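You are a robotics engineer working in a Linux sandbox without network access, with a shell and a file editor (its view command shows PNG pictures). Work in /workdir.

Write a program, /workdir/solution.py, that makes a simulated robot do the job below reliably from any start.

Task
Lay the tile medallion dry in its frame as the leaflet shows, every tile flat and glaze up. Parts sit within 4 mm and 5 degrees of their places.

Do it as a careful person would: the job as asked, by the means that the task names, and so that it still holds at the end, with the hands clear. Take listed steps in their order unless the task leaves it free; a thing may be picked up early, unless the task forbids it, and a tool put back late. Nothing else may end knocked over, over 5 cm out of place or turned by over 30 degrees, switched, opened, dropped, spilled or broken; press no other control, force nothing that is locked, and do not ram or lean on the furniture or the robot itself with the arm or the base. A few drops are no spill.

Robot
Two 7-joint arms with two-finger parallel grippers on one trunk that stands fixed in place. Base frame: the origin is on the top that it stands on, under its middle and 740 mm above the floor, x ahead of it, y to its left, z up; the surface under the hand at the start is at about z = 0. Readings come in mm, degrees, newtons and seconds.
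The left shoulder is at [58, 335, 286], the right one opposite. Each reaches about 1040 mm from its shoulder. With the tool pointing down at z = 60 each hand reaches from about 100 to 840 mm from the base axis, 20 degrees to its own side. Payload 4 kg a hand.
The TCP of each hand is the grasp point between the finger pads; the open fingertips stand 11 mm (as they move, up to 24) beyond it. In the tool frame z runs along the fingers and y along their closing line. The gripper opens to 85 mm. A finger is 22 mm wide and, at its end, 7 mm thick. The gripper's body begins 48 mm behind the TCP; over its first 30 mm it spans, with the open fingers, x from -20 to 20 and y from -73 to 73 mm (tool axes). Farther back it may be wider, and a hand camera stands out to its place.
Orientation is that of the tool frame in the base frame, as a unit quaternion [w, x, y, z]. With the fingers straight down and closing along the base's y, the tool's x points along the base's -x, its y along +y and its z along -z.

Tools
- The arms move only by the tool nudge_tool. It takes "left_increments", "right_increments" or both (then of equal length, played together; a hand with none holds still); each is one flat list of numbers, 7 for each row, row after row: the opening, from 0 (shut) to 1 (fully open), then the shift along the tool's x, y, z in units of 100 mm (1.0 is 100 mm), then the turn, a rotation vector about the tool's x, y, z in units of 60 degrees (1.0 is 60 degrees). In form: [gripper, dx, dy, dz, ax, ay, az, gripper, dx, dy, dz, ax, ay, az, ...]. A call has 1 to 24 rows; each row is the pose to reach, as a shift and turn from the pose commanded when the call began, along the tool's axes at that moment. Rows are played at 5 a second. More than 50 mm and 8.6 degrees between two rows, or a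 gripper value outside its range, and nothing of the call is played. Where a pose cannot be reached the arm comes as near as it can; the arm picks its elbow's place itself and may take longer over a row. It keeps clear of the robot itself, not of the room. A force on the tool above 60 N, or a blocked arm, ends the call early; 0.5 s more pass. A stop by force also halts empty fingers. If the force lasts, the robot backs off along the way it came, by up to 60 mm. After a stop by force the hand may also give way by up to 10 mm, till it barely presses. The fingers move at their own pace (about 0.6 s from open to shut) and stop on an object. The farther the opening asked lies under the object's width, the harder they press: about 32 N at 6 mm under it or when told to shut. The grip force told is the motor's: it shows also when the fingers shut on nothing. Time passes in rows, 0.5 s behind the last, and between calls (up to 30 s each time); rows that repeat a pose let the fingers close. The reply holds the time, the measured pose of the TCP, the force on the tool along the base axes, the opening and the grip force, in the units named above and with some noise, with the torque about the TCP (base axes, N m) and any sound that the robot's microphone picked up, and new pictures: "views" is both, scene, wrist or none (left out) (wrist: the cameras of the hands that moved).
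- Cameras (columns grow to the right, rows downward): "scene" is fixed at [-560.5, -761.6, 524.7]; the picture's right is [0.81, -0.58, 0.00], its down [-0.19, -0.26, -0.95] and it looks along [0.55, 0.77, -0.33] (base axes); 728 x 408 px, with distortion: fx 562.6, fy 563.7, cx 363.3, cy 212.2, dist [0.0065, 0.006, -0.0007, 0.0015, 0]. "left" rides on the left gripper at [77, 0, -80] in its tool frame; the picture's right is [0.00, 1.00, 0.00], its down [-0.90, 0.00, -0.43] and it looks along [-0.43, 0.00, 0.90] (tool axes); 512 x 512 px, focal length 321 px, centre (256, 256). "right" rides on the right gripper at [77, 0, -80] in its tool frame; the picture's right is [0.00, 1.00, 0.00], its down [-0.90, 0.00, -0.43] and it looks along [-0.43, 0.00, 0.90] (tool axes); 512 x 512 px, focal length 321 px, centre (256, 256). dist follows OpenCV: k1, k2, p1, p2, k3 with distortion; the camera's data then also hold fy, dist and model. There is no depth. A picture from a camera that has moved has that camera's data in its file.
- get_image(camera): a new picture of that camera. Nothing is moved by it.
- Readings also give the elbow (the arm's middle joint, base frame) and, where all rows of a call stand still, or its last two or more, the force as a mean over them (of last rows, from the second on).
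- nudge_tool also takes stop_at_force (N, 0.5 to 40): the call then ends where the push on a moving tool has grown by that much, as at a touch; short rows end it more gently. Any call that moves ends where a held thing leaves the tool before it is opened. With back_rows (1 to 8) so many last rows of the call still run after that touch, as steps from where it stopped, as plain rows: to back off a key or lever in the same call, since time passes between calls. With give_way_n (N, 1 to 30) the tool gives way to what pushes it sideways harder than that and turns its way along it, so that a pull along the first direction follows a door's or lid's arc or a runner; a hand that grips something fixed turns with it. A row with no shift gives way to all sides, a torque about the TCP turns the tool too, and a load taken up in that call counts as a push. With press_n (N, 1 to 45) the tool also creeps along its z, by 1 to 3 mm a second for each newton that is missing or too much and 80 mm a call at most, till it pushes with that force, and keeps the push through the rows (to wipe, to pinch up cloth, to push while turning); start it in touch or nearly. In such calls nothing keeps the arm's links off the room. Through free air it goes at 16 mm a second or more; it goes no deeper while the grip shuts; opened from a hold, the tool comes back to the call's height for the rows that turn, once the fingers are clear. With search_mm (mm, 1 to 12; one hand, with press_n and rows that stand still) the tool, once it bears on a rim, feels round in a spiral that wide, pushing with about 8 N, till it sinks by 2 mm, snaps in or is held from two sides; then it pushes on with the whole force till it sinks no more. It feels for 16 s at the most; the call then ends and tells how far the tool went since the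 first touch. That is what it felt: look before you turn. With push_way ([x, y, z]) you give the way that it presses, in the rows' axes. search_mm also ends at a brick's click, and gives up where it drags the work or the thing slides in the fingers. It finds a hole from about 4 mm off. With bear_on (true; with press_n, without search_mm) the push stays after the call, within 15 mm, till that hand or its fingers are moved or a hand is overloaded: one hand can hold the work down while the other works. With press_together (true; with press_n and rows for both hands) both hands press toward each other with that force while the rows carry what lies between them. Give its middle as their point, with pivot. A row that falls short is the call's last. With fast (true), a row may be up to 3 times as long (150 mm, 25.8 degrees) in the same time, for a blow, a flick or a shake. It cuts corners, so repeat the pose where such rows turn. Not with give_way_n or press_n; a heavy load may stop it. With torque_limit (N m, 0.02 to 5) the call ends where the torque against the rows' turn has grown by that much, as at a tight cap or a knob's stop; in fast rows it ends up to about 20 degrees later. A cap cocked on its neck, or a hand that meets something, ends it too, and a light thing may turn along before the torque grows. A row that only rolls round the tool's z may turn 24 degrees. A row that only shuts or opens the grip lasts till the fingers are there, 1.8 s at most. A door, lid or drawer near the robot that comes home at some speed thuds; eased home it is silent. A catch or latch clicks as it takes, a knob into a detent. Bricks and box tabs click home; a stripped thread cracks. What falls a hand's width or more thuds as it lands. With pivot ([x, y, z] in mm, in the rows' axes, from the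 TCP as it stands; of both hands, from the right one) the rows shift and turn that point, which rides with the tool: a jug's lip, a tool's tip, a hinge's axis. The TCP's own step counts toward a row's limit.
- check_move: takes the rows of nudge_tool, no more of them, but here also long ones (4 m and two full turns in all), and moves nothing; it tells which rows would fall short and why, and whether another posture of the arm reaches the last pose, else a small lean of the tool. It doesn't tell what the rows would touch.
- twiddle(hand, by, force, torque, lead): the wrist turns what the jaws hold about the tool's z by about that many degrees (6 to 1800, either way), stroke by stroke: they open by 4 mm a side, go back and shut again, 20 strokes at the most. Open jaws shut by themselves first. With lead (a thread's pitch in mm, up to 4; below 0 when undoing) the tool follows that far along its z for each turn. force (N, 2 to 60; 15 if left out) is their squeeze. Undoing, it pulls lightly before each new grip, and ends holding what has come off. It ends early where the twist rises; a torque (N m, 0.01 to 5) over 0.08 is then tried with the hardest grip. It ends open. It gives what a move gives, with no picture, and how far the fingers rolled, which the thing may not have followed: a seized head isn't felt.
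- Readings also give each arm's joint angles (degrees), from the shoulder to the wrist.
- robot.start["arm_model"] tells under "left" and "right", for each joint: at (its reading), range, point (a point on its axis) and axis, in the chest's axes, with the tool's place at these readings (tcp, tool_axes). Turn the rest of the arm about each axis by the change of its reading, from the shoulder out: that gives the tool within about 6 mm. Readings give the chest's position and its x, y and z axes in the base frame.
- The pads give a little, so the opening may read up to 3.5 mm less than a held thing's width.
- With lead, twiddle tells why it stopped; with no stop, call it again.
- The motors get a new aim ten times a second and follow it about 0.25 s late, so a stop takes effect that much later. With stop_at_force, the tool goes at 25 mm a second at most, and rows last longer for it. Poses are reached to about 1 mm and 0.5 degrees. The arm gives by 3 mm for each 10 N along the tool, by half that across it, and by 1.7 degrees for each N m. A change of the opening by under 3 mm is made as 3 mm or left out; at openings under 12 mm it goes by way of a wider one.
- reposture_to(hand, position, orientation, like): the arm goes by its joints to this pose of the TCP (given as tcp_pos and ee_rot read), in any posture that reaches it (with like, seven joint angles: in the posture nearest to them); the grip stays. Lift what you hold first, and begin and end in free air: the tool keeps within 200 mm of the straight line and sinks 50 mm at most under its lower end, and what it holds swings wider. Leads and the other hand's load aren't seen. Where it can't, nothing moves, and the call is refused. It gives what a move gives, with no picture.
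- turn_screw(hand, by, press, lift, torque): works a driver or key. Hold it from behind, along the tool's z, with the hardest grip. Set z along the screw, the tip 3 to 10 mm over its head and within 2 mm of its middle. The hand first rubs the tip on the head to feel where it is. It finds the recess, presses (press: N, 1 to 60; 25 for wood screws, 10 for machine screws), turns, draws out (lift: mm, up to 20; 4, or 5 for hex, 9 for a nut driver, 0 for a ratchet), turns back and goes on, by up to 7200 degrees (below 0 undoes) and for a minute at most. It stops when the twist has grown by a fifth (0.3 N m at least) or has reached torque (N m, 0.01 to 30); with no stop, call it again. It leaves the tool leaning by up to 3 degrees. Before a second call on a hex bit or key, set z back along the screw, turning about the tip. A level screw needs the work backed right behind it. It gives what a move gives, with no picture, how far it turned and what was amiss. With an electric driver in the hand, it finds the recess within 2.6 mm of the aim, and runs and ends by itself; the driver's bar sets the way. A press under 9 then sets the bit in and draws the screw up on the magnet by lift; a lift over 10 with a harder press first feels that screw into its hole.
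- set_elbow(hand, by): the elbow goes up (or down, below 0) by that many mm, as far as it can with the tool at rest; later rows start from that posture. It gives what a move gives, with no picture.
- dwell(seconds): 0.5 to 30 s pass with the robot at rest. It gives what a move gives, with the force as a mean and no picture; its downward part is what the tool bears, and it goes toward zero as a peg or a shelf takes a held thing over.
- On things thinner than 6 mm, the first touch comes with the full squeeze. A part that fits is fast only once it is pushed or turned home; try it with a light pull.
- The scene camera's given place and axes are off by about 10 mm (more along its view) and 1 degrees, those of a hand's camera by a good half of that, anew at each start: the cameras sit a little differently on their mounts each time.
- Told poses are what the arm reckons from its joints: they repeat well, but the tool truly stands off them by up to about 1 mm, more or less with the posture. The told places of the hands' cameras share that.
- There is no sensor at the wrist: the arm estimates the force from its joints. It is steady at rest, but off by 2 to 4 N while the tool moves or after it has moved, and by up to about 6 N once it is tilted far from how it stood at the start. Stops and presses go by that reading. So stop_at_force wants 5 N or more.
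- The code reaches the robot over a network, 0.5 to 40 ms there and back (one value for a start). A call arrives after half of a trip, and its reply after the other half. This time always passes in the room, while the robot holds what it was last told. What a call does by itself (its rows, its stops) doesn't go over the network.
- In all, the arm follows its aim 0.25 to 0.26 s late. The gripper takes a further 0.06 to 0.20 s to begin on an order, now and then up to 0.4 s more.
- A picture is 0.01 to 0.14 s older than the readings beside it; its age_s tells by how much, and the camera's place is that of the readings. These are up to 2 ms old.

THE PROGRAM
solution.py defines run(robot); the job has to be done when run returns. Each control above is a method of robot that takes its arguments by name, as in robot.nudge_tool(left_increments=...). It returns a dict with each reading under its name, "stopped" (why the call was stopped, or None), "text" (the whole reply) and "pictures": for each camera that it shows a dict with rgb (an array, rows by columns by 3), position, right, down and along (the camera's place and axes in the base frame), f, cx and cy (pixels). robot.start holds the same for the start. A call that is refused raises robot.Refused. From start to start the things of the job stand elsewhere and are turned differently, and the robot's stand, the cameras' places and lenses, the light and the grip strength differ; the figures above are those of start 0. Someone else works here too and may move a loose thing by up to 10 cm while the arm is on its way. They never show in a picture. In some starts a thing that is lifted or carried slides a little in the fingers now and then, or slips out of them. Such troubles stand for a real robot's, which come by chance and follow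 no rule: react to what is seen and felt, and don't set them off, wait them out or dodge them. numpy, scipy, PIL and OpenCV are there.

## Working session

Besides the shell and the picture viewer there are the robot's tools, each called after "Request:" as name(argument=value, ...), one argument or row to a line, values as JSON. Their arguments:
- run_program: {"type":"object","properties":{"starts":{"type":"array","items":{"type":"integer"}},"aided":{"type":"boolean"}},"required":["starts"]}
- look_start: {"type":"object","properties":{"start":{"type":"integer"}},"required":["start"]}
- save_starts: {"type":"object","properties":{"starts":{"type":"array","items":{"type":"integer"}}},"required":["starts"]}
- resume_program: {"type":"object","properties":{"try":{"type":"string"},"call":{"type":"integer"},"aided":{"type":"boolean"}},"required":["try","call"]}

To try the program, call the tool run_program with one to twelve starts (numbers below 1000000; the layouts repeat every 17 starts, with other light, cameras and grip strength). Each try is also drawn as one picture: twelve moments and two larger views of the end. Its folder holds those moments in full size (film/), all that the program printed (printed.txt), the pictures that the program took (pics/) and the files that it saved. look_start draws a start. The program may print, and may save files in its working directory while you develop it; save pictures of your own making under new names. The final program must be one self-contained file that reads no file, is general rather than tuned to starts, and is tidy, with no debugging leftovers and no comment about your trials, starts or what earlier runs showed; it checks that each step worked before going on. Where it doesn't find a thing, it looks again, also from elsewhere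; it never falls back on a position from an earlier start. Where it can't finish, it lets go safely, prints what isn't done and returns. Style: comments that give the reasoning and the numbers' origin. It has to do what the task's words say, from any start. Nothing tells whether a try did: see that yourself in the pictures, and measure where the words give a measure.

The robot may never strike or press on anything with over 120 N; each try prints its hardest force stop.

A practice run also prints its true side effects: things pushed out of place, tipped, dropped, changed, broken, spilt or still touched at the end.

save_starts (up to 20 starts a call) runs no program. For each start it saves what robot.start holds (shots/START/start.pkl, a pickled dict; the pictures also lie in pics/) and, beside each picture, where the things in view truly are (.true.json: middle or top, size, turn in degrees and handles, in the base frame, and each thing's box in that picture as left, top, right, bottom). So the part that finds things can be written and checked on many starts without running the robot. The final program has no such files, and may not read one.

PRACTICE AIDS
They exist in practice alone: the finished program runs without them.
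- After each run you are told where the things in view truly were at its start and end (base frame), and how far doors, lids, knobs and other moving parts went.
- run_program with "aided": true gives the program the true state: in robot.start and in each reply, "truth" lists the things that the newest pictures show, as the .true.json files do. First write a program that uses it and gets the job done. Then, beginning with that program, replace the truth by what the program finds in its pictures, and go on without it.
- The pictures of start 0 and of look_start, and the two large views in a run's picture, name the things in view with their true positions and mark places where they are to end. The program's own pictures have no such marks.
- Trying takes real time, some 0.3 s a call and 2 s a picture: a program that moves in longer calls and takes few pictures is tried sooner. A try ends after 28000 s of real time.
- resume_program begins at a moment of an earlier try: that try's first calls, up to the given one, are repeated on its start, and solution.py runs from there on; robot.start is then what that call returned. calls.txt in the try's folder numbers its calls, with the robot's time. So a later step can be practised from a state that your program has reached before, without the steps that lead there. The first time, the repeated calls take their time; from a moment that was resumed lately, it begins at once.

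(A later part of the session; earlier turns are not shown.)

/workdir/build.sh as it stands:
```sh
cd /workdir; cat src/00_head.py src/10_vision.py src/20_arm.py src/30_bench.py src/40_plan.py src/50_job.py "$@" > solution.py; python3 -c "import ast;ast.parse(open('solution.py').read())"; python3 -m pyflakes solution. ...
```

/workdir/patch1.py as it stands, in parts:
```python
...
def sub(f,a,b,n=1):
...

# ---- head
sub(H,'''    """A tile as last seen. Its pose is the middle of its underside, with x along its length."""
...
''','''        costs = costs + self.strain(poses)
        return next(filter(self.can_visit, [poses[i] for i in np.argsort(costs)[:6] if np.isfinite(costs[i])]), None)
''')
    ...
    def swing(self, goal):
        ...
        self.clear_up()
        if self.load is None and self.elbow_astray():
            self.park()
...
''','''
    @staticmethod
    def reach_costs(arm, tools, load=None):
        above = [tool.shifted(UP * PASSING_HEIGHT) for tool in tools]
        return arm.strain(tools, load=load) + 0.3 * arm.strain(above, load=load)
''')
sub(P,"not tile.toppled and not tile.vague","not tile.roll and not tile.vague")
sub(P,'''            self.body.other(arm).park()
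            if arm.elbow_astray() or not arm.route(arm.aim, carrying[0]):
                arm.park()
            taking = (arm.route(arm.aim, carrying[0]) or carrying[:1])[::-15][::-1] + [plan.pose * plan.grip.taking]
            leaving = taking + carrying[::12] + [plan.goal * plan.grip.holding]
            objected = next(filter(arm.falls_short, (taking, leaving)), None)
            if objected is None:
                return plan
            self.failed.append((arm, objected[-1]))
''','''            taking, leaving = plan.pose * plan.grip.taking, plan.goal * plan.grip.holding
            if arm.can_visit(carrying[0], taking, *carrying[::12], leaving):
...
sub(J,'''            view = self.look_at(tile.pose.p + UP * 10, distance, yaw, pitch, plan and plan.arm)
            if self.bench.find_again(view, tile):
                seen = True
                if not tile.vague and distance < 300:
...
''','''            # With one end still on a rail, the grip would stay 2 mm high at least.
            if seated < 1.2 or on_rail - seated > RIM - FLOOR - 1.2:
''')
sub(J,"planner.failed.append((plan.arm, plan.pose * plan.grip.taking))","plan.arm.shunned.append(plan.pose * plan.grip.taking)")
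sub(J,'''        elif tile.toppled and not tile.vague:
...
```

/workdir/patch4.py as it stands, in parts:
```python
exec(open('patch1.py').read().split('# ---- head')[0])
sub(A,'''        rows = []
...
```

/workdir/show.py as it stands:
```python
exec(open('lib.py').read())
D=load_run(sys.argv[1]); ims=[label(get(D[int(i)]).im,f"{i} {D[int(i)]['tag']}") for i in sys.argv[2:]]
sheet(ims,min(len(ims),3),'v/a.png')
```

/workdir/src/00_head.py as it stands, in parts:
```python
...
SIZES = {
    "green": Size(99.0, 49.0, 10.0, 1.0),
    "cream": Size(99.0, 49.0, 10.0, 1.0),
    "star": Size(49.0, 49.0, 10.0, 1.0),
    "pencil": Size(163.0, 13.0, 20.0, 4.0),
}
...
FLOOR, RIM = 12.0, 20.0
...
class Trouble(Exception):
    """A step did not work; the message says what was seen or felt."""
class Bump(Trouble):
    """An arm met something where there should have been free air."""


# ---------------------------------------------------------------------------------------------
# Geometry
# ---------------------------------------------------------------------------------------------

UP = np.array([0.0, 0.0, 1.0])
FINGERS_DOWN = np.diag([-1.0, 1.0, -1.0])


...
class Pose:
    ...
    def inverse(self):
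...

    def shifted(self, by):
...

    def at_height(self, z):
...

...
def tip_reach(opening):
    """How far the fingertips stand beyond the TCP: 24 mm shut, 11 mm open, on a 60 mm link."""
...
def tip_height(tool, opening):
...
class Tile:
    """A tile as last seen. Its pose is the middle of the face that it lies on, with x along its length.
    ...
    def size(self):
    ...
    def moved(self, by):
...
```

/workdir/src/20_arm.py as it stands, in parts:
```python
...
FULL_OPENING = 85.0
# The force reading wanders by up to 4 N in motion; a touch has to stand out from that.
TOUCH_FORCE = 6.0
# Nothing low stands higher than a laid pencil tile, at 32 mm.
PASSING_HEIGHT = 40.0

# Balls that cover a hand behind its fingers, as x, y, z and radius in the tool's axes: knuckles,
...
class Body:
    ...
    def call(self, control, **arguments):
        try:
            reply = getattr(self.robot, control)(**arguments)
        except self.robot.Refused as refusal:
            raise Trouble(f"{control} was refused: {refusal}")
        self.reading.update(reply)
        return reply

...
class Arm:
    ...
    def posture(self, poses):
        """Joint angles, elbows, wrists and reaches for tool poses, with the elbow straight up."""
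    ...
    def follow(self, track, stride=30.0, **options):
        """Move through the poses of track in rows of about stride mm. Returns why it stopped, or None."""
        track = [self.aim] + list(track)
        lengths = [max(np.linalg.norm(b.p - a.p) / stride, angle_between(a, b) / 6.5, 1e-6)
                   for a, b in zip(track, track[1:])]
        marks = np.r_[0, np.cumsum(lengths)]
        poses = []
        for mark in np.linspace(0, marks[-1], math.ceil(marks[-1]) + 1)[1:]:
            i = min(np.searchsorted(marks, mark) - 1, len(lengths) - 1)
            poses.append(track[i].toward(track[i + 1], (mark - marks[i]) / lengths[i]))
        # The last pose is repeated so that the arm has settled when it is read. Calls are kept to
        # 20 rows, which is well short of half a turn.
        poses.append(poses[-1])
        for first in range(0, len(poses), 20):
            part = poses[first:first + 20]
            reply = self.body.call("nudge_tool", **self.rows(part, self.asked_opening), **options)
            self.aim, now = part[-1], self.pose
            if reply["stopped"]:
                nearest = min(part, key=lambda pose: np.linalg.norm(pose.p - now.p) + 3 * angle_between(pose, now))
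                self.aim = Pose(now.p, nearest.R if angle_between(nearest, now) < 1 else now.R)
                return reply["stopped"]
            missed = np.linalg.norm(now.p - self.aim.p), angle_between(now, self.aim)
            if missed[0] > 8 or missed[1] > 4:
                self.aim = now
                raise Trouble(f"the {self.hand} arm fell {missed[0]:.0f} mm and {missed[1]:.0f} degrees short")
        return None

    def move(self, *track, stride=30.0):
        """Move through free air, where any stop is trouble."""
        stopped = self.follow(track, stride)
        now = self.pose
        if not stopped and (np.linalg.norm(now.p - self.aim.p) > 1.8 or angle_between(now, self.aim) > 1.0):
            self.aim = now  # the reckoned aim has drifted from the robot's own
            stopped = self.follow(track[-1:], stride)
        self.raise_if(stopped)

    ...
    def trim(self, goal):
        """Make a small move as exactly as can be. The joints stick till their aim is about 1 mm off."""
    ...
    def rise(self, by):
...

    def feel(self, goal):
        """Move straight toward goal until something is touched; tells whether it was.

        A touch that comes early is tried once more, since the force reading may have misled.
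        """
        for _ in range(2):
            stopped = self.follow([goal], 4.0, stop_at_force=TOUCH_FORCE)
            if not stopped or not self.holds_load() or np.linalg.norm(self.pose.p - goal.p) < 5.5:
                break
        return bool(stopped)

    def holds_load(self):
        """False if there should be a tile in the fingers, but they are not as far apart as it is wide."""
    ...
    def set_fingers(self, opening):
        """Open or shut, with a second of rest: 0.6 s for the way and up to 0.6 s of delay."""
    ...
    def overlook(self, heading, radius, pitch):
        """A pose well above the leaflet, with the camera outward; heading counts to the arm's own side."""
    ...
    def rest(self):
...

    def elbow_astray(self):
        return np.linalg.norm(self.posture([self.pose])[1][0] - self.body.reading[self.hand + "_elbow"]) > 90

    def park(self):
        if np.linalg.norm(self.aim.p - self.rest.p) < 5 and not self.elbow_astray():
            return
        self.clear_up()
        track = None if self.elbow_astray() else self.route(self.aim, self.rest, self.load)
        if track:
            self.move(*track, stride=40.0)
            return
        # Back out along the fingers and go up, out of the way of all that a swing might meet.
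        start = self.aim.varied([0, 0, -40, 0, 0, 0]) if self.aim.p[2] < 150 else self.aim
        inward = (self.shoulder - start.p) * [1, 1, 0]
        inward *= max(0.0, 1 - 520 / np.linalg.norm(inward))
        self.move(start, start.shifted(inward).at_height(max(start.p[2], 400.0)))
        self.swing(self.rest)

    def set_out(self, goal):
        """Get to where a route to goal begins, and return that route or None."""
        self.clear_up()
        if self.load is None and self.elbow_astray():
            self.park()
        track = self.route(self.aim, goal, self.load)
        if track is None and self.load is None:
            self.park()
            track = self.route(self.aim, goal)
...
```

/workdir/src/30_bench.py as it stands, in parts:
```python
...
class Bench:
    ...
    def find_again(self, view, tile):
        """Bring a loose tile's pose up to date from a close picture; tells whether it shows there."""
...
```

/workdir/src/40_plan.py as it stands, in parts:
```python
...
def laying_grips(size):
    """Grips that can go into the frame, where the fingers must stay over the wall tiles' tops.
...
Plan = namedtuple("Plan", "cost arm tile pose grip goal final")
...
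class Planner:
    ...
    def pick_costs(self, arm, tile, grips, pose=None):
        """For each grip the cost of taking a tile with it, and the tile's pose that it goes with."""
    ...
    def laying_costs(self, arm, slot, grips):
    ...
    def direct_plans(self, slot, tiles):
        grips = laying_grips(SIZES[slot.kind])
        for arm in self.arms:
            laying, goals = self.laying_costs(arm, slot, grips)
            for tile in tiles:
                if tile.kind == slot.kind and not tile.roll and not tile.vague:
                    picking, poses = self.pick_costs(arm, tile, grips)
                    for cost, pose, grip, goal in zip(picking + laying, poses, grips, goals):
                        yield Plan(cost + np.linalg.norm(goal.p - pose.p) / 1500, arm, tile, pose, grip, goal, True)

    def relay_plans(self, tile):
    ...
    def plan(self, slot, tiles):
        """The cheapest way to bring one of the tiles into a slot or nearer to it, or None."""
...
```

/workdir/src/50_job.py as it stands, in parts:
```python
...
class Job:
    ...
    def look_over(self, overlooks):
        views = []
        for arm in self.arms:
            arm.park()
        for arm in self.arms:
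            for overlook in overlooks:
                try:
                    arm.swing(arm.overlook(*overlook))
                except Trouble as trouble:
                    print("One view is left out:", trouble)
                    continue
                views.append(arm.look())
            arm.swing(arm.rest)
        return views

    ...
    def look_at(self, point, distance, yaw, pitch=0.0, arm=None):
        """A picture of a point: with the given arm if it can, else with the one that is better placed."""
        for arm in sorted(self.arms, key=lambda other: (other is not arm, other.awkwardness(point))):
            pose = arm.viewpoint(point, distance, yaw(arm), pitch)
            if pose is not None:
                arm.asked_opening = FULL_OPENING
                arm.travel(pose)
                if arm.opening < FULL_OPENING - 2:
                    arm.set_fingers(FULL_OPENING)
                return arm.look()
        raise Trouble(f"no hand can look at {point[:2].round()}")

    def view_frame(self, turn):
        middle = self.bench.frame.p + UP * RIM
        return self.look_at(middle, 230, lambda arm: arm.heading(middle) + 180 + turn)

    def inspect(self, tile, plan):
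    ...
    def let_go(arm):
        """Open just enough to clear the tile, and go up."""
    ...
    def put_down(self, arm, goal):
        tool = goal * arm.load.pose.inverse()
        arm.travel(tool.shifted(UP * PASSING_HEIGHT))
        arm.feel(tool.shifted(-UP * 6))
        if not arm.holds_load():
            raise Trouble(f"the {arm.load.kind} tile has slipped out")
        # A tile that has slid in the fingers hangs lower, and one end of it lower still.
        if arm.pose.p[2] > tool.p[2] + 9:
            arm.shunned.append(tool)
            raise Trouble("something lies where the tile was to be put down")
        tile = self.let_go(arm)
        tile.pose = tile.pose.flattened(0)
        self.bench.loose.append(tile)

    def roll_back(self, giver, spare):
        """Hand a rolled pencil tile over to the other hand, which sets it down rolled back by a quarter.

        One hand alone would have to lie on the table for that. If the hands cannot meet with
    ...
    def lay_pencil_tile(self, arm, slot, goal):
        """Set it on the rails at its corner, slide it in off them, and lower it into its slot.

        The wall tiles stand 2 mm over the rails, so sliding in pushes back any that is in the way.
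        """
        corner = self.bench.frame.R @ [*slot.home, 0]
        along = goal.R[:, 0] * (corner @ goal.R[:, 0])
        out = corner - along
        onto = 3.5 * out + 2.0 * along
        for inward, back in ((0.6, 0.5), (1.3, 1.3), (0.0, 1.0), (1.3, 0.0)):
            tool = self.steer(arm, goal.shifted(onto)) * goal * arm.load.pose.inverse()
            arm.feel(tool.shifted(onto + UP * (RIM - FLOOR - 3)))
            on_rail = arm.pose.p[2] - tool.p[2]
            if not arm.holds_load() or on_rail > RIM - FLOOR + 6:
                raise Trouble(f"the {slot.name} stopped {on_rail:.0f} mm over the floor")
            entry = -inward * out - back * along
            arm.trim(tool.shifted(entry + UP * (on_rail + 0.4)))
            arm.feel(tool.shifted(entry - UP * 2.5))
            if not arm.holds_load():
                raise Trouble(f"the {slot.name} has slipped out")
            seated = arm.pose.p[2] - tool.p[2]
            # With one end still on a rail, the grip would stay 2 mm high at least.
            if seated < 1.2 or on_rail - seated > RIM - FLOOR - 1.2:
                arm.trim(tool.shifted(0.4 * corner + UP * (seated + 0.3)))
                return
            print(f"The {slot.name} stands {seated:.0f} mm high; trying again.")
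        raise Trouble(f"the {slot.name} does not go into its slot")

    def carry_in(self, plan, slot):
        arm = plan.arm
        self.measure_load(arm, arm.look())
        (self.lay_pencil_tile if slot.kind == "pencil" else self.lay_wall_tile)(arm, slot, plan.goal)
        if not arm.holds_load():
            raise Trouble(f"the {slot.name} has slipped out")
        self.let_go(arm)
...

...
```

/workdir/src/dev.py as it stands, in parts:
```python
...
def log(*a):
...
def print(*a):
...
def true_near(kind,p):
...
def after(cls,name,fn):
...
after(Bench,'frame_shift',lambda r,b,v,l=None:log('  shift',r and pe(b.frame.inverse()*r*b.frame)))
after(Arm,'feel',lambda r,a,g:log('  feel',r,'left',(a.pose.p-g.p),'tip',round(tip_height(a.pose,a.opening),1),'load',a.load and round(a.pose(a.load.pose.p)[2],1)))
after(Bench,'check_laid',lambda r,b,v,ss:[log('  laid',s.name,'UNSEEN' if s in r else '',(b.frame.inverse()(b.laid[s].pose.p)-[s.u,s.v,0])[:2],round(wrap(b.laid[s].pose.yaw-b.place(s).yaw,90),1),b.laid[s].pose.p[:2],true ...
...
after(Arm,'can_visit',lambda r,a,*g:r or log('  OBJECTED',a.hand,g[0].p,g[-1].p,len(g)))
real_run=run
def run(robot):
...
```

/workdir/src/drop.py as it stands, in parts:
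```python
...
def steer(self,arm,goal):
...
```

```bash
cd /workdir && cp -r src old/src3 && cat > patch5.py <<'EOF'
exec(open('patch1.py').read().split('# ---- head')[0])
# ---- arm
sub(A,'''    def feel(self, goal):
        """Move straight toward goal until something is touched; tells whether it was.

        A touch that comes early is tried once more, since the force reading may have misled.
        """
        for _ in range(2):
            stopped = self.follow([goal], 4.0, stop_at_force=TOUCH_FORCE)
            if not stopped or not self.holds_load() or np.linalg.norm(self.pose.p - goal.p) < 5.5:
                break
''','''    def feel(self, goal, force=TOUCH_FORCE):
        """Move straight toward goal until something is touched; tells whether it was.

        The arm gives by 0.3 mm a newton, so goal has to lie that far beyond what is to be touched.
        A touch that comes early is tried once more, since the force reading may have misled.
        """
        for _ in range(2):
            stopped = self.follow([goal], 4.0, stop_at_force=force)
            if not stopped or not self.holds_load() or np.linalg.norm(self.pose.p - goal.p) < 3.7 + 0.3 * force:
                break
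''')
sub(A,'''TOUCH_FORCE = 6.0
''','''TOUCH_FORCE = 6.0
# This much also levels a tile that hangs askew in the fingers.
SEATING_FORCE = 12.0
''')
sub(A,'''    def elbow_astray(self):
        return np.linalg.norm(self.posture([self.pose])[1][0] - self.body.reading[self.hand + "_elbow"]) > 90
''','''    def astray(self):
        """Whether the arm has left the posture that is planned for: its elbow aside, or its wrist bent backward."""
        off = self.posture([self.pose])[1][0] - self.body.reading[self.hand + "_elbow"]
        return np.linalg.norm(off) > 90 or self.body.reading[self.hand + "_joint angles"][5] < 0
''')
s=open(A).read().replace('elbow_astray','astray'); open(A,'w').write(s)
sub(A,'''        self.move(start, start.shifted(inward).at_height(max(start.p[2], 400.0)))
        self.swing(self.rest)
''','''        self.move(start, start.shifted(inward).at_height(max(start.p[2], 400.0)))
        # Out of an odd posture the robot does not find a way every time, nor to every pose.
        for heading, radius in 3 * ((40, 300), (0, 450), (20, 560), (-20, 380)):
            try:
                self.swing(self.overlook(heading, radius, 0))
                break
            except Refusal:
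                continue
        if np.linalg.norm(self.aim.p - self.rest.p) > 5 or self.astray():
            self.swing(self.rest)
''')
sub(A,'''raise Trouble(f"{control} was refused: {refusal}")''','''raise Refusal(f"{control} was refused: {refusal}")''')
sub(A,'''np.argsort(costs)[:6] if np.isfinite(costs[i])]), None)''','''np.argsort(costs)[:9] if np.isfinite(costs[i])]), None)''')
sub(H,'''    """An arm met something where there should have been free air."""
''','''    """An arm met something where there should have been free air."""


class Refusal(Trouble):
    """The robot would not do what was asked, and nothing has moved."""


# A picture that makes no sense may also end in a computation that fails.
MISHAPS = (Trouble, ArithmeticError, ValueError, cv2.error)
''')
# ---- plan
sub(P,'''        grips = laying_grips(SIZES[slot.kind])
        for arm in self.arms:
            laying, goals = self.laying_costs(arm, slot, grips)
            for tile in tiles:
                if tile.kind == slot.kind and not tile.roll and not tile.vague:
                    picking, poses = self.pick_costs(arm, tile, grips)
                    for cost, pose, grip, goal in zip(picking + laying, poses, grips, goals):
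                        yield Plan(cost + np.linalg.norm(goal.p - pose.p) / 1500, arm, tile, pose, grip, goal, True)
''','''        """Plans to take a tile straight into the frame.

        A pencil tile's ends hardly show in the fingers, so it has to be gripped exactly: off the bare table.
        """
        grips = laying_grips(SIZES[slot.kind])
        tiles = [tile for tile in tiles if tile.kind == slot.kind and not tile.roll and not tile.vague
                 and (tile.kind != "pencil" or tile.pose.p[2] < 1)]
        for arm in self.arms:
            laying, goals = self.laying_costs(arm, slot, grips)
            for tile in tiles:
                picking, poses = self.pick_costs(arm, tile, grips)
                for cost, pose, grip, goal in zip(picking + laying, poses, grips, goals):
                    yield Plan(cost + np.linalg.norm(goal.p - pose.p) / 1500, arm, tile, pose, grip, goal, True)
''')
# ---- job
sub(J,'''        """A picture of a point: with the given arm if it can, else with the one that is better placed."""''',
'''        """A picture of a point, or None: with the given arm if it can, else with the one that is better placed."""''')
sub(J,'''        raise Trouble(f"no hand can look at {point[:2].round()}")

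    def view_frame(self, turn):
        middle = self.bench.frame.p + UP * RIM
        return self.look_at(middle, 230, lambda arm: arm.heading(middle) + 180 + turn)
''','''        return None

    def view_frame(self, turn):
        middle = self.bench.frame.p + UP * RIM
        for distance in (230, 330):
            view = self.look_at(middle, distance, lambda arm: arm.heading(middle) + 180 + turn)
            if view is not None:
                return view
        raise Trouble("no hand can look at the frame")
''')
sub(J,'''            if self.bench.find_again(view, tile):
                seen = True''','''            if view is not None and self.bench.find_again(view, tile):
                seen = True''')
sub(J,'''        for inward, back in ((0.6, 0.5), (1.3, 1.3), (0.0, 1.0), (1.3, 0.0)):
            tool = self.steer(arm, goal.shifted(onto)) * goal * arm.load.pose.inverse()
            arm.feel(tool.shifted(onto + UP * (RIM - FLOOR - 3)))
''','''        # Its slot is 2 mm wider than it is. Later tries allow for a tile that has slid along in the fingers.
        for inward, back in ((0.6, 0.5), (1.3, 2.5), (0.0, 4.5), (1.3, 1.0)):
            tool = self.steer(arm, goal.shifted(onto)) * goal * arm.load.pose.inverse()
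            arm.feel(tool.shifted(onto + UP * (RIM - FLOOR - 5)), SEATING_FORCE)
''')
sub(J,'''            arm.feel(tool.shifted(entry - UP * 2.5))
''','''            arm.feel(tool.shifted(entry - UP * 4.5), SEATING_FORCE)
''')
sub(J,'''            if seated < 1.2 or on_rail - seated > RIM - FLOOR - 1.2:
                arm.trim(tool.shifted(0.4 * corner + UP * (seated + 0.3)))
''','''            if seated < 1.2 or on_rail - seated > RIM - FLOOR - 1:
                arm.feel(tool.shifted(0.4 * corner + UP * (seated + 0.3)))
''')
sub(J,'''    def carry_in(self, plan, slot):
''','''    @staticmethod
    def stands_proud(arm, tile):
        """Feel the top of a laid pencil tile. With one end on a rail, its middle is 4 mm too high."""
        arm.set_fingers(0)
        tips = arm.aim(UP * tip_reach(0))
        top = tile.pose.p + UP * tile.size.height
        tool = arm.aim.shifted([*(top - tips)[:2], top[2] - tip_height(arm.aim, 0)])
        arm.move(tool.at_height(arm.aim.p[2]), tool.shifted(UP * 12), stride=15.0)
        arm.feel(tool.shifted(-UP * 3.5))
        proud = arm.pose.p[2] - tool.p[2]
        arm.rise(45)
        arm.set_fingers(FULL_OPENING)
        return proud > 2

    def carry_in(self, plan, slot):
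''')
sub(J,'''        self.let_go(arm)
        self.bench.laid[slot] = Tile(slot.kind, plan.goal)
        if self.bench''','''        self.let_go(arm)
        tile = Tile(slot.kind, plan.goal)
        self.bench.loose.append(tile)
        if slot.kind == "pencil" and self.stands_proud(arm, tile):
            raise Trouble(f"the {slot.name} does not lie flat in its slot")
        self.bench.laid[slot] = self.bench.loose.pop()
        if self.bench''')
sub(J,'''                except Trouble as trouble:
                    print(f"While freeing''','''                except MISHAPS as trouble:
                    print(f"While freeing''')
sub(J,'''            except Trouble as trouble:
                print(f"Setback''','''            except MISHAPS as trouble:
                print(f"Setback''')
sub(J,'''    except Trouble as trouble:
        print(f"Giving up''','''    except MISHAPS as trouble:
        print(f"Giving up''')
sub(J,'''        except Trouble as trouble:
            print(f"While clearing''','''        except MISHAPS as trouble:
            print(f"While clearing''')
EOF
python3 patch5.py && python3 - <<'EOF'
s=open('/workdir/src/dev.py').read()
s=s.replace("after(Arm,'feel',lambda r,a,g:","after(Arm,'feel',lambda r,a,g,f=6:")
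s=s.replace("real_run=run","after(Job,'stands_proud',lambda r,a,t:log('  PROUD' if r else '  level',true_near('pencil',t.pose.p)))\nreal_run=run")
open('/workdir/src/dev.py','w').write(s)
EOF
sh build.sh src/dev.py src/drop.py; awk 'length>120' src/[0-5]*.py; grep -n "astray" src/*.py
```

```text
2196 solution.py
src/20_arm.py:339:    def astray(self):
src/20_arm.py:345:        if np.linalg.norm(self.aim.p - self.rest.p) < 5 and not self.astray():
src/20_arm.py:348:        track = None if self.astray() else self.route(self.aim, self.rest, self.load)
src/20_arm.py:364:        if np.linalg.norm(self.aim.p - self.rest.p) > 5 or self.astray():
src/20_arm.py:370:        if self.load is None and self.astray():
src/20_arm.py:390:        if self.astray():
```

```bash
cd /workdir && sed -i 's/arm.move(tool.at_height(arm.aim.p\[2\]), tool.shifted(UP \* 12), stride=15.0)/arm.move(tool.at_height(arm.aim.p[2]), tool.shifted(UP * 20), stride=15.0)/' src/50_job.py && sh build.sh src/dev.py src/drop.py
```

```text
2196 solution.py
```

Request:
run_program(
  starts=[39,41,35,36,40,42],
  aided=true,
)

```text
start 39: the program ran to its end; ended at 1083 s after 882 calls; force stops 0; side effects: none; picture: runs/016_start39/film.png
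truly, at the start (base frame, mm): blue star tile middle [61.0, 77.0, 5.0], turned -173.0 degrees; green wall tile middle [566.0, 253.0, 5.0], turned -15.0 degrees; brown pencil tile middle [712.0, 1.0, 10.0], turned -13.0 degrees; cream wall tile middle [279.0, 76.0, 5.0], turned -142.0 degrees; brown pencil tile middle [751.0, 125.0, 10.0], turned 119.0 degrees; green wall tile middle [318.0, -103.0, 5.0], turned -68.0 degrees; cream wall tile middle [728.0, 306.0, 5.0], turned 85.0 degrees; brown pencil tile middle [300.0, -7.0, 10.0], turned 177.0 degrees; leaflet middle [515.0, -291.0, 133.0], turned -178.0 degrees
truly, at the end (base frame, mm): blue star tile middle [511.0, 40.0, 17.0], turned 180.0 degrees; green wall tile middle [535.0, 90.0, 17.0], turned 0.0 degrees; brown pencil tile middle [592.0, 32.0, 22.0], turned -90.0 degrees; cream wall tile middle [460.0, 65.0, 17.0], turned -90.0 degrees; brown pencil tile middle [518.0, 122.0, 22.0], turned -180.0 degrees; green wall tile middle [486.0, -9.0, 17.0], turned 0.0 degrees; brown pencil tile middle [428.0, 47.0, 22.0], turned 90.0 degrees; cream wall tile middle [560.0, 16.0, 17.0], turned 90.0 degrees; brown pencil tile middle [503.0, -42.0, 22.0], turned -180.0 degrees
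All nine tiles lie in their places.

start 41: the program ran to its end; ended at 1214 s after 914 calls; force stops 0; side effects: none; picture: runs/016_start41/film.png
truly, at the start (base frame, mm): blue star tile middle [521.0, -128.0, 5.0], turned 161.0 degrees; green wall tile middle [789.0, -29.0, 5.0], turned 24.0 degrees; brown pencil tile middle [675.0, 97.0, 10.0], turned 104.0 degrees; cream wall tile middle [327.0, 101.0, 5.0], turned -146.0 degrees; brown pencil tile middle [931.0, 159.0, 10.0], turned -75.0 degrees; green wall tile middle [342.0, -35.0, 5.0], turned -102.0 degrees; brown pencil tile middle [197.0, -41.0, 10.0], turned -94.0 degrees; cream wall tile middle [752.0, 157.0, 5.0], turned -97.0 degrees; brown pencil tile middle [63.0, 150.0, 10.0], turned 0.0 degrees; leaflet middle [452.0, -299.0, 133.0], turned 177.0 degrees
truly, at the end (base frame, mm): blue star tile middle [509.0, 39.0, 17.0], turned 180.0 degrees; green wall tile middle [535.0, 90.0, 17.0], turned 0.0 degrees; brown pencil tile middle [518.0, 122.0, 22.0], turned 180.0 degrees; cream wall tile middle [560.0, 15.0, 17.0], turned -90.0 degrees; brown pencil tile middle [427.0, 46.0, 22.0], turned -90.0 degrees; green wall tile middle [485.0, -10.0, 17.0], turned 0.0 degrees; brown pencil tile middle [593.0, 32.0, 22.0], turned -90.0 degrees; cream wall tile middle [460.0, 65.0, 17.0], turned -90.0 degrees; brown pencil tile middle [502.0, -43.0, 22.0], turned -180.0 degrees; leaflet middle [452.0, -299.0, 133.0], turned 177.0 degrees
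All nine tiles lie in their places.

start 35: the program ran to its end; ended at 1058 s after 791 calls; force stops 0; side effects: none; picture: runs/016_start35/film.png
truly, at the start (base frame, mm): blue star tile middle [434.0, -145.0, 5.0], turned 39.0 degrees; green wall tile middle [289.0, 232.0, 5.0], turned 103.0 degrees; brown pencil tile middle [191.0, 480.0, 10.0], turned -175.0 degrees; cream wall tile middle [178.0, -178.0, 5.0], turned 162.0 degrees; brown pencil tile middle [90.0, 159.0, 10.0], turned 100.0 degrees; green wall tile middle [246.0, -277.0, 5.0], turned -4.0 degrees; brown pencil tile middle [264.0, -341.0, 10.0], turned 9.0 degrees; cream wall tile middle [444.0, 333.0, 5.0], turned 38.0 degrees; brown pencil tile middle [397.0, -464.0, 10.0], turned 48.0 degrees; leaflet middle [612.0, 18.0, 133.0], turned -85.0 degrees
truly, at the end (base frame, mm): blue star tile middle [311.0, 10.0, 17.0], turned 0.0 degrees; green wall tile middle [260.0, 35.0, 17.0], turned 90.0 degrees; brown pencil tile middle [302.0, -72.0, 22.0], turned -180.0 degrees; cream wall tile middle [286.0, -40.0, 17.0], turned -180.0 degrees; brown pencil tile middle [392.0, 3.0, 22.0], turned 90.0 degrees; green wall tile middle [360.0, -15.0, 17.0], turned -90.0 degrees; brown pencil tile middle [228.0, 17.0, 22.0], turned 90.0 degrees; cream wall tile middle [335.0, 60.0, 17.0], turned 0.0 degrees; brown pencil tile middle [317.0, 91.0, 22.0], turned -180.0 degrees
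All nine tiles lie in their places.

start 36: the program ran to its end; ended at 1350 s after 984 calls; force stops 0; side effects: none; picture: runs/016_start36/film.png
truly, at the start (base frame, mm): blue star tile middle [306.0, -1.0, 5.0], turned 78.0 degrees; green wall tile middle [206.0, 387.0, 5.0], turned 135.0 degrees; brown pencil tile middle [449.0, 457.0, 10.0], turned -172.0 degrees; cream wall tile middle [474.0, 123.0, 5.0], turned 107.0 degrees; green wall tile middle [114.0, -104.0, 5.0], turned -148.0 degrees; brown pencil tile middle [451.0, -184.0, 10.0], turned 2.0 degrees; cream wall tile middle [455.0, 356.0, 5.0], turned 44.0 degrees; brown pencil tile middle [350.0, -274.0, 10.0], turned 135.0 degrees; leaflet middle [629.0, 210.0, 133.0], turned -91.0 degrees
truly, at the end (base frame, mm): blue star tile middle [310.0, 159.0, 17.0], turned 90.0 degrees; green wall tile middle [261.0, 185.0, 17.0], turned 90.0 degrees; brown pencil tile middle [317.0, 242.0, 22.0], turned -180.0 degrees; cream wall tile middle [286.0, 110.0, 17.0], turned 0.0 degrees; brown pencil tile middle [228.0, 167.0, 22.0], turned 90.0 degrees; green wall tile middle [360.0, 135.0, 17.0], turned -90.0 degrees; brown pencil tile middle [392.0, 152.0, 22.0], turned 90.0 degrees; cream wall tile middle [335.0, 210.0, 17.0], turned 0.0 degrees; brown pencil tile middle [303.0, 78.0, 22.0], turned 180.0 degrees
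All nine tiles lie in their places.

start 40: the program ran to its end; ended at 1634 s after 1133 calls; force stops 0; side effects: none; picture: runs/016_start40/film.png
truly, at the start (base frame, mm): blue star tile middle [492.0, -77.0, 5.0], turned 31.0 degrees; green wall tile middle [256.0, 157.0, 5.0], turned -46.0 degrees; brown pencil tile middle [323.0, 408.0, 10.0], turned 176.0 degrees; cream wall tile middle [227.0, -263.0, 5.0], turned -152.0 degrees; brown pencil tile middle [438.0, 136.0, 10.0], turned -12.0 degrees; green wall tile middle [402.0, -385.0, 5.0], turned -82.0 degrees; brown pencil tile middle [230.0, -376.0, 10.0], turned 2.0 degrees; cream wall tile middle [532.0, 269.0, 5.0], turned -128.0 degrees; brown pencil tile middle [222.0, -439.0, 10.0], turned 179.0 degrees; leaflet middle [653.0, -79.0, 133.0], turned -93.0 degrees
truly, at the end (base frame, mm): blue star tile middle [310.0, -40.0, 17.0], turned -180.0 degrees; green wall tile middle [360.0, -64.0, 17.0], turned -90.0 degrees; brown pencil tile middle [392.0, -48.0, 22.0], turned 90.0 degrees; cream wall tile middle [334.0, 10.0, 17.0], turned 0.0 degrees; brown pencil tile middle [317.0, 42.0, 22.0], turned 0.0 degrees; green wall tile middle [260.0, -15.0, 17.0], turned 90.0 degrees; brown pencil tile middle [302.0, -122.0, 22.0], turned 0.0 degrees; cream wall tile middle [285.0, -89.0, 17.0], turned -180.0 degrees; brown pencil tile middle [227.0, -32.0, 22.0], turned -90.0 degrees
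All nine tiles lie in their places.

start 42: the program ran to its end; ended at 1244 s after 899 calls; force stops 0; side effects: none; picture: runs/016_start42/film.png
truly, at the start (base frame, mm): blue star tile middle [206.0, -198.0, 5.0], turned -137.0 degrees; green wall tile middle [291.0, 469.0, 5.0], turned -136.0 degrees; brown pencil tile middle [268.0, 267.0, 10.0], turned 137.0 degrees; brown pencil tile middle [293.0, 366.0, 10.0], turned -12.0 degrees; green wall tile middle [437.0, -51.0, 5.0], turned -102.0 degrees; brown pencil tile middle [335.0, -377.0, 10.0], turned -178.0 degrees; cream wall tile middle [68.0, 117.0, 5.0], turned -146.0 degrees; brown pencil tile middle [426.0, -256.0, 10.0], turned 4.0 degrees; leaflet middle [612.0, 75.0, 133.0], turned -89.0 degrees
truly, at the end (base frame, mm): blue star tile middle [261.0, 10.0, 17.0], turned -90.0 degrees; green wall tile middle [211.0, 35.0, 17.0], turned -90.0 degrees; brown pencil tile middle [342.0, 2.0, 22.0], turned 91.0 degrees; cream wall tile middle [236.0, -39.0, 17.0], turned 0.0 degrees; brown pencil tile middle [254.0, -73.0, 22.0], turned 180.0 degrees; green wall tile middle [310.0, -15.0, 17.0], turned -90.0 degrees; brown pencil tile middle [179.0, 17.0, 22.0], turned -90.0 degrees; cream wall tile middle [285.0, 59.0, 17.0], turned -180.0 degrees; brown pencil tile middle [268.0, 91.0, 22.0], turned -1.0 degrees
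All nine tiles lie in their places.
```

```bash
cd /workdir; for s in 39 41 35 36 40 42; do echo "== $s"; f=runs/016_start$s/out.txt; grep -h "FLIP\|ROLL180\|END\|PRINT\|real\|PROUD\|OBJECTED\|DRAG\|stopped:" $f | grep -v "for practice\.\|All nine" | cut -c1-150; grep -B1 "  level\|PROUD" $f | grep -o "tip [0-9.]*" | tr '\n' ' '; echo; done
```

```text
== 39
[379 459s v80] PRINT Setback: no pencil tile shows near [502. -45.].
[416 497s v86] PRINT The top pencil tile stands 7 mm high; trying again.
[428 508s v88] PRINT The top pencil tile stands 7 mm high; trying again.
[439 519s v90] PRINT The top pencil tile stands 8 mm high; trying again.
[452 531s v92] PRINT The top pencil tile stands 7 mm high; trying again.
[452 531s v92] PRINT Setback: the top pencil tile does not go into its slot.
[469 554s v95] PRINT The upper green tile does not show flat in its place.
[469 554s v95] PRINT The star tile does not show flat in its place.
[469 554s v95] PRINT The lower green tile does not show flat in its place.
[469 554s v95] PRINT The right cream tile does not show flat in its place.
[487 570s v101] DRAG (np.float64(16.160595171737832), 0.04260774861180039)
[502 592s v104] DRAG (np.float64(15.248121854216633), 0.21481468644532242)
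[521 619s v108] PRINT The left cream tile does not show flat in its place.
[530 627s v111] DRAG (np.float64(15.990355643628028), 0.05267744726052115)
[545 645s v114] DRAG (np.float64(15.226326469162183), 0.028202350707914547)
[560 666s v117] DRAG (np.float64(14.493004946655816), 0.13436921946475877)
[596 705s v124] PRINT Setback: the left arm fell 11 mm and 1 degrees short.
[882 1083s v182] END []
[882 1083s v182] real 649
tip 32.0 tip 31.8 tip 32.1 tip 32.0 
== 41
[108 173s v26]    stopped: stopped in row 4 (left hand): the held thing left the tool; the commanded pose is now the measured one
[108 173s v26] PRINT Setback: the left arm was stopped (stopped in row 4 (left hand): the held thing left the tool; the commanded pose is now the meas
[251 342s v53] PRINT Setback: the cream tile is no longer where it was seen.
[403 507s v82]   FLIP for practice
[431 562s v85]   find True  ROLL180 [518.6 210.7   0.1  -0.4   0.    0. ] 
[805 1068s v136] PRINT Setback: the fingers shut to 0 mm on the pencil tile.
[837 1112s v141] PRINT Setback: the fingers shut to 0 mm on the pencil tile.
[914 1214s v153] END []
[914 1214s v153] real 712
tip 31.7 tip 30.8 tip 31.3 tip 31.1 
== 35
[204 304s v43] DRAG (np.float64(2.36890990922737), 0.23344422682606591)
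[255 368s v52] DRAG (np.float64(15.0), 0.0)
[370 509s v72] DRAG (np.float64(15.0), 0.0)
[689 889s v124] DRAG (np.float64(30.0), 0.0)
[791 1058s v136] END []
[791 1058s v136] real 595
tip 32.4 tip 32.4 tip 31.8 tip 31.8 
== 36
[262 342s v54] DRAG (np.float64(2.1817237800034204), 0.06694797754943238)
[273 355s v56] DRAG (np.float64(2.0139323177535213), 0.07263925691108852)
[553 670s v105] PRINT Setback: the fingers shut to 23 mm on the pencil tile.
[613 752s v114] PRINT Setback: from close by, the pencil tile lies otherwise than it seemed to.
[622 768s v115] DRAG (np.float64(2.6226663454218713), 0.3085119176293034)
[640 788s v119] PRINT Setback: from close by, the pencil tile lies otherwise than it seemed to.
[673 833s v125] PRINT Setback: the fingers shut to 23 mm on the pencil tile.
[695 879s v128] PRINT Setback: from close by, the pencil tile lies otherwise than it seemed to.
[756 986s v152] PRINT Setback: from close by, the pencil tile lies otherwise than it seemed to.
[771 1014s v155] PRINT Setback: from close by, the pencil tile lies otherwise than it seemed to.
[787 1042s v158] PRINT Setback: from close by, the pencil tile lies otherwise than it seemed to.
[807 1072s v161] PRINT Setback: the fingers shut to 23 mm on the pencil tile.
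[875 1203s v183] PRINT Setback: the fingers shut to 23 mm on the pencil tile.
[984 1350s v201] END []
[984 1350s v201] real 778
tip 31.8 tip 31.8 tip 31.8 tip 31.8 
== 40
[191 266s v43] DRAG (np.float64(2.209308568049913), 0.28521953358173846)
[361 460s v76] PRINT Setback: no cream tile shows near [312. -46.].
[371 474s v79] PRINT The left cream tile does not show flat in its place.
[405 515s v87] PRINT Setback: the left cream tile stopped 6 mm too high.
[447 573s v93] PRINT Setback: the left cream tile stopped 4 mm too high.
[587 803s v128]   FLIP for practice
[619 864s v131]   find True  ROLL180 [ 429.7 -209.8    0.    60.    -0.     0. ] TRUE [431.0, -210.0, 10.0] y-120.0 t180 z[0.0, 20.0]
[648 907s v134] PRINT Setback: the taking hand shut to 0 mm on the pencil tile.
[655 922s v134] PRINT While freeing the left hand: something lies where the tile was to be put down.
[659 929s v134] PRINT While freeing the left hand: something lies where the tile was to be put down.
[664 937s v134] PRINT While freeing the left hand: something lies where the tile was to be put down.
[671 945s v135]   find True  ROLL180 [ 371.8 -265.3    0.1   60.3   -0.     0. ] 
[1133 1634s v197] END []
[1133 1634s v197] real 947
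tip 31.6 tip 32.1 tip 31.5 tip 31.4 
== 42
[171 244s v39] PRINT Setback: the cream tile is no longer where it was seen.
[175 247s v40] DRAG (np.float64(2.1579143876799294), 0.19343669546145748)
[246 334s v52]    stopped: stopped in row 3 (left hand): the held thing left the tool; the commanded pose is now the measured one
[246 334s v52] PRINT Setback: the left arm was stopped (stopped in row 3 (left hand): the held thing left the tool; the commanded pose is now the meas
[256 351s v54] DRAG (np.float64(5.1768886130258), 0.4815852815136168)
[610 770s v113]    stopped: stopped in row 4 (right hand): the held thing left the tool; the commanded pose is now the measured one
[610 770s v113] PRINT Setback: the right arm was stopped (stopped in row 4 (right hand): the held thing left the tool; the commanded pose is now the m
[699 882s v127] PRINT Setback: the fingers shut to 20 mm on the pencil tile.
[721 916s v130]   FLIP for practice
[753 991s v133]   find True  ROLL180 [ 368.5 -182.6   -0.    30.4    0.     0. ] 
[881 1206s v147] DRAG (np.float64(3.347943243516591), 0.10213049206578262)
[899 1244s v149] END []
[899 1244s v149] real 688
tip 31.8 tip 31.8 tip 31.6 tip 31.6 
```

```bash
cd /workdir && awk '/^\[36[0-9] /{f=1} f' runs/016_start39/out.txt | grep -v "  shift \[\|reply: every" | head -62 | sed 's/  */ /g' | cut -c1-170; python3 show.py 39 77 78 79 80 84 86 92 93
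```

```text
[362 442s v76] load 12.7 [ -9. 0. -10.9 0. 5. 0. ] at [299.2 -8.4 40.5 176.8 -0.3 -0. ] TRUE [300.0, -7.0, 50.0] y177.0 t0 z[40.0, 60.0]
[365 447s v76] DROPPED at 10
[365 447s v76] PRINT Setback: dropped for practice.
[367 450s v76] ===== top pencil tile
[370 452s v77] find False [ 501.5 -44.6 12. -179.7 0. 0. ] TRUE [457.0, -36.0, 28.0] y176.0 t72 z[17.0, 40.0]
[373 454s v78] find False [ 501.5 -44.6 12. -179.7 0. 0. ] TRUE [457.0, -36.0, 28.0] y176.0 t72 z[17.0, 40.0]
[376 456s v79] find False [ 501.5 -44.6 12. -179.7 0. 0. ] TRUE [457.0, -36.0, 28.0] y176.0 t72 z[17.0, 40.0]
[379 459s v80] find False [ 501.5 -44.6 12. -179.7 0. 0. ] TRUE [457.0, -36.0, 28.0] y176.0 t72 z[17.0, 40.0]
[379 459s v80] PRINT Setback: no pencil tile shows near [502. -45.].
[382 464s v81] laid upper green tile [0.8 0.8] 0.4 [484.3 -11.1] TRUE [485.0, -10.0, 17.0] y0.0 t0 z[12.0, 22.0]
[382 464s v81] laid star tile [ 0.4 -0. ] -0.3 [509.7 39.7] TRUE [510.0, 40.0, 17.0] y180.0 t0 z[12.0, 22.0]
[382 464s v81] laid left cream tile [1. 0.5] -0.4 [559.1 14.2] TRUE [559.0, 15.0, 17.0] y90.0 t0 z[12.0, 22.0]
[382 464s v81] laid lower green tile [0.5 0.9] -0.1 [534.6 88.8] TRUE [535.0, 89.0, 17.0] y0.0 t0 z[12.0, 22.0]
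[382 464s v81] laid right cream tile [ 0.5 -0.3] 0.5 [459.6 65. ] TRUE [460.0, 66.0, 17.0] y-89.0 t0 z[12.0, 22.0]
[382 464s v81] ===== top pencil tile
[387 466s v82] pick left cost 0.6 [712. 0.2 -0.2 166.8 0. 0. ] grip 20.0 [0. 5.] final TRUE [712.0, 1.0, 10.0] y-13.0 t0 z[0.0, 20.0]
[394 474s v83] feel False left [ 0.3 -0.1 3.2] tip 0.1 load None
[399 480s v84] load 12.7 [-15.8 0. -13.9 0. -5. 0. ] at [710.9 -0.3 40.6 166.9 -0. -0.1] TRUE [712.0, 1.0, 51.0] y-13.0 t0 z[40.0, 61.0]
[403 484s v85] load 12.7 [-15.8 0. -13.9 0. -5. 0. ] at [500.8 -46.3 39.9 180. -0.1 0. ] TRUE [502.0, -45.0, 50.0] y0.0 t0 z[40.0, 60.0]
[407 487s v86] load 12.7 [-15.8 0. -13.9 0. -5. 0. ] at [501.5 -51.3 32. 180. 0.2 0.6] TRUE [502.0, -50.0, 42.0] y0.0 t1 z[31.0, 53.0]
[411 491s v86] feel False left [ 0.5 -1.3 4.6] tip 31.0 load 19.9
[416 497s v86] feel True left [-0.3 -2.5 11.8] tip 30.8 load 19.4
[416 497s v86] PRINT The top pencil tile stands 7 mm high; trying again.
[418 498s v87] load 12.7 [-15.8 0. -13.9 0. -5. 0. ] at [503. -45. 39.8 179.9 0.2 0.1] TRUE [504.0, -44.0, 50.0] y0.0 t0 z[39.0, 60.0]
[421 500s v88] load 12.7 [-15.8 0. -13.9 0. -5. 0. ] at [501. -46.8 26.2 179.9 0.3 0.1] TRUE [502.0, -45.0, 36.0] y0.0 t0 z[26.0, 47.0]
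[423 502s v88] feel False left [ 1. -0.4 4.7] tip 31.1 load 19.9
[428 508s v88] feel True left [ 1.3 -2.9 11.8] tip 30.8 load 19.4
[428 508s v88] PRINT The top pencil tile stands 7 mm high; trying again.
[430 509s v89] load 12.7 [-15.8 0. -13.9 0. -5. 0. ] at [ 506.2 -44.4 39.7 -180. 0. 0.2] TRUE [507.0, -43.0, 50.0] y0.0 t1 z[39.0, 60.0]
[433 512s v90] load 12.7 [-15.8 0. -13.9 0. -5. 0. ] at [ 501.1 -46.7 26.3 -179.9 0. 0.2] TRUE [502.0, -45.0, 37.0] y0.0 t1 z[26.0, 47.0]
[435 514s v90] feel False left [ 0.8 -1.1 4.6] tip 31.0 load 19.8
[439 519s v90] feel True left [ 0.5 -0.9 12.2] tip 31.1 load 19.8
[439 519s v90] PRINT The top pencil tile stands 8 mm high; trying again.
[442 521s v91] load 12.7 [-15.8 0. -13.9 0. -5. 0. ] at [ 507.5 -44.6 40. -180. -0.3 0.3] TRUE [508.0, -43.0, 50.0] y0.0 t1 z[39.0, 61.0]
[444 522s v92] load 12.7 [-15.8 0. -13.9 0. -5. 0. ] at [ 500.5 -47.1 25.8 -180. -0.3 0.3] TRUE [501.0, -46.0, 36.0] y0.0 t1 z[25.0, 47.0]
[447 526s v92] feel False left [ 0.6 -0.8 4.8] tip 31.3 load 19.9
[452 531s v92] feel True left [ 0.5 -3. 11.6] tip 30.6 load 19.2
[452 531s v92] PRINT The top pencil tile stands 7 mm high; trying again.
[452 531s v92] PRINT Setback: the top pencil tile does not go into its slot.
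[456 539s v92] feel True left [-0.2 -0.5 5.8] tip 11.2 load -0.2
[458 542s v92] put down [ 489.8 -120.4 -180. ]
[462 545s v93] laid upper green tile UNSEEN [0.8 0.8] 0.4 [484.3 -11.1] TRUE [483.0, 6.0, 17.0] y0.0 t0 z[12.0, 22.0]
[462 545s v93] laid star tile UNSEEN [ 0.4 -0. ] -0.3 [509.7 39.7] TRUE [509.0, 55.0, 17.0] y-180.0 t0 z[12.0, 22.0]
[462 545s v93] laid left cream tile UNSEEN [1. 0.5] -0.4 [559.1 14.2] TRUE [561.0, 31.0, 17.0] y90.0 t0 z[12.0, 22.0]
[462 545s v93] laid lower green tile UNSEEN [0.5 0.9] -0.1 [534.6 88.8] TRUE [536.0, 105.0, 17.0] y0.0 t0 z[12.0, 22.0]
[462 545s v93] laid right cream tile UNSEEN [ 0.5 -0.3] 0.5 [459.6 65. ] TRUE [459.0, 80.0, 17.0] y-90.0 t0 z[12.0, 22.0]
[465 548s v94] laid upper green tile UNSEEN [0.8 0.8] 0.4 [484.3 -11.1] TRUE [483.0, 6.0, 17.0] y0.0 t0 z[12.0, 22.0]
[465 548s v94] laid star tile UNSEEN [ 0.4 -0. ] -0.3 [509.7 39.7] TRUE [509.0, 55.0, 17.0] y-180.0 t0 z[12.0, 22.0]
[465 548s v94] laid left cream tile [-0.5 3.9] -0.2 [560.6 10.8] TRUE [561.0, 31.0, 17.0] y90.0 t0 z[12.0, 22.0]
[465 548s v94] laid lower green tile UNSEEN [0.5 0.9] -0.1 [534.6 88.8] TRUE [536.0, 105.0, 17.0] y0.0 t0 z[12.0, 22.0]
[465 548s v94] laid right cream tile UNSEEN [ 0.5 -0.3] 0.5 [459.6 65. ] TRUE [459.0, 80.0, 17.0] y-90.0 t0 z[12.0, 22.0]
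[469 554s v95] laid upper green tile UNSEEN [0.8 0.8] 0.4 [484.3 -11.1] TRUE [483.0, 6.0, 17.0] y0.0 t0 z[12.0, 22.0]
[469 554s v95] laid star tile UNSEEN [ 0.4 -0. ] -0.3 [509.7 39.7] TRUE [509.0, 55.0, 17.0] y-180.0 t0 z[12.0, 22.0]
[469 554s v95] laid lower green tile UNSEEN [0.5 0.9] -0.1 [534.6 88.8] TRUE [536.0, 105.0, 17.0] y0.0 t0 z[12.0, 22.0]
[469 554s v95] laid right cream tile UNSEEN [ 0.5 -0.3] 0.5 [459.6 65. ] TRUE [459.0, 80.0, 17.0] y-90.0 t0 z[12.0, 22.0]
[469 554s v95] PRINT The upper green tile does not show flat in its place.
[469 554s v95] PRINT The star tile does not show flat in its place.
[469 554s v95] PRINT The lower green tile does not show flat in its place.
[469 554s v95] PRINT The right cream tile does not show flat in its place.
[469 554s v95] ===== upper green tile
[472 556s v96] find True [458.7 78.5 11.9 89.9 0. -0. ] TRUE [459.0, 80.0, 17.0] y-90.0 t0 z[12.0, 22.0]
[472 556s v96] ADOPT
```

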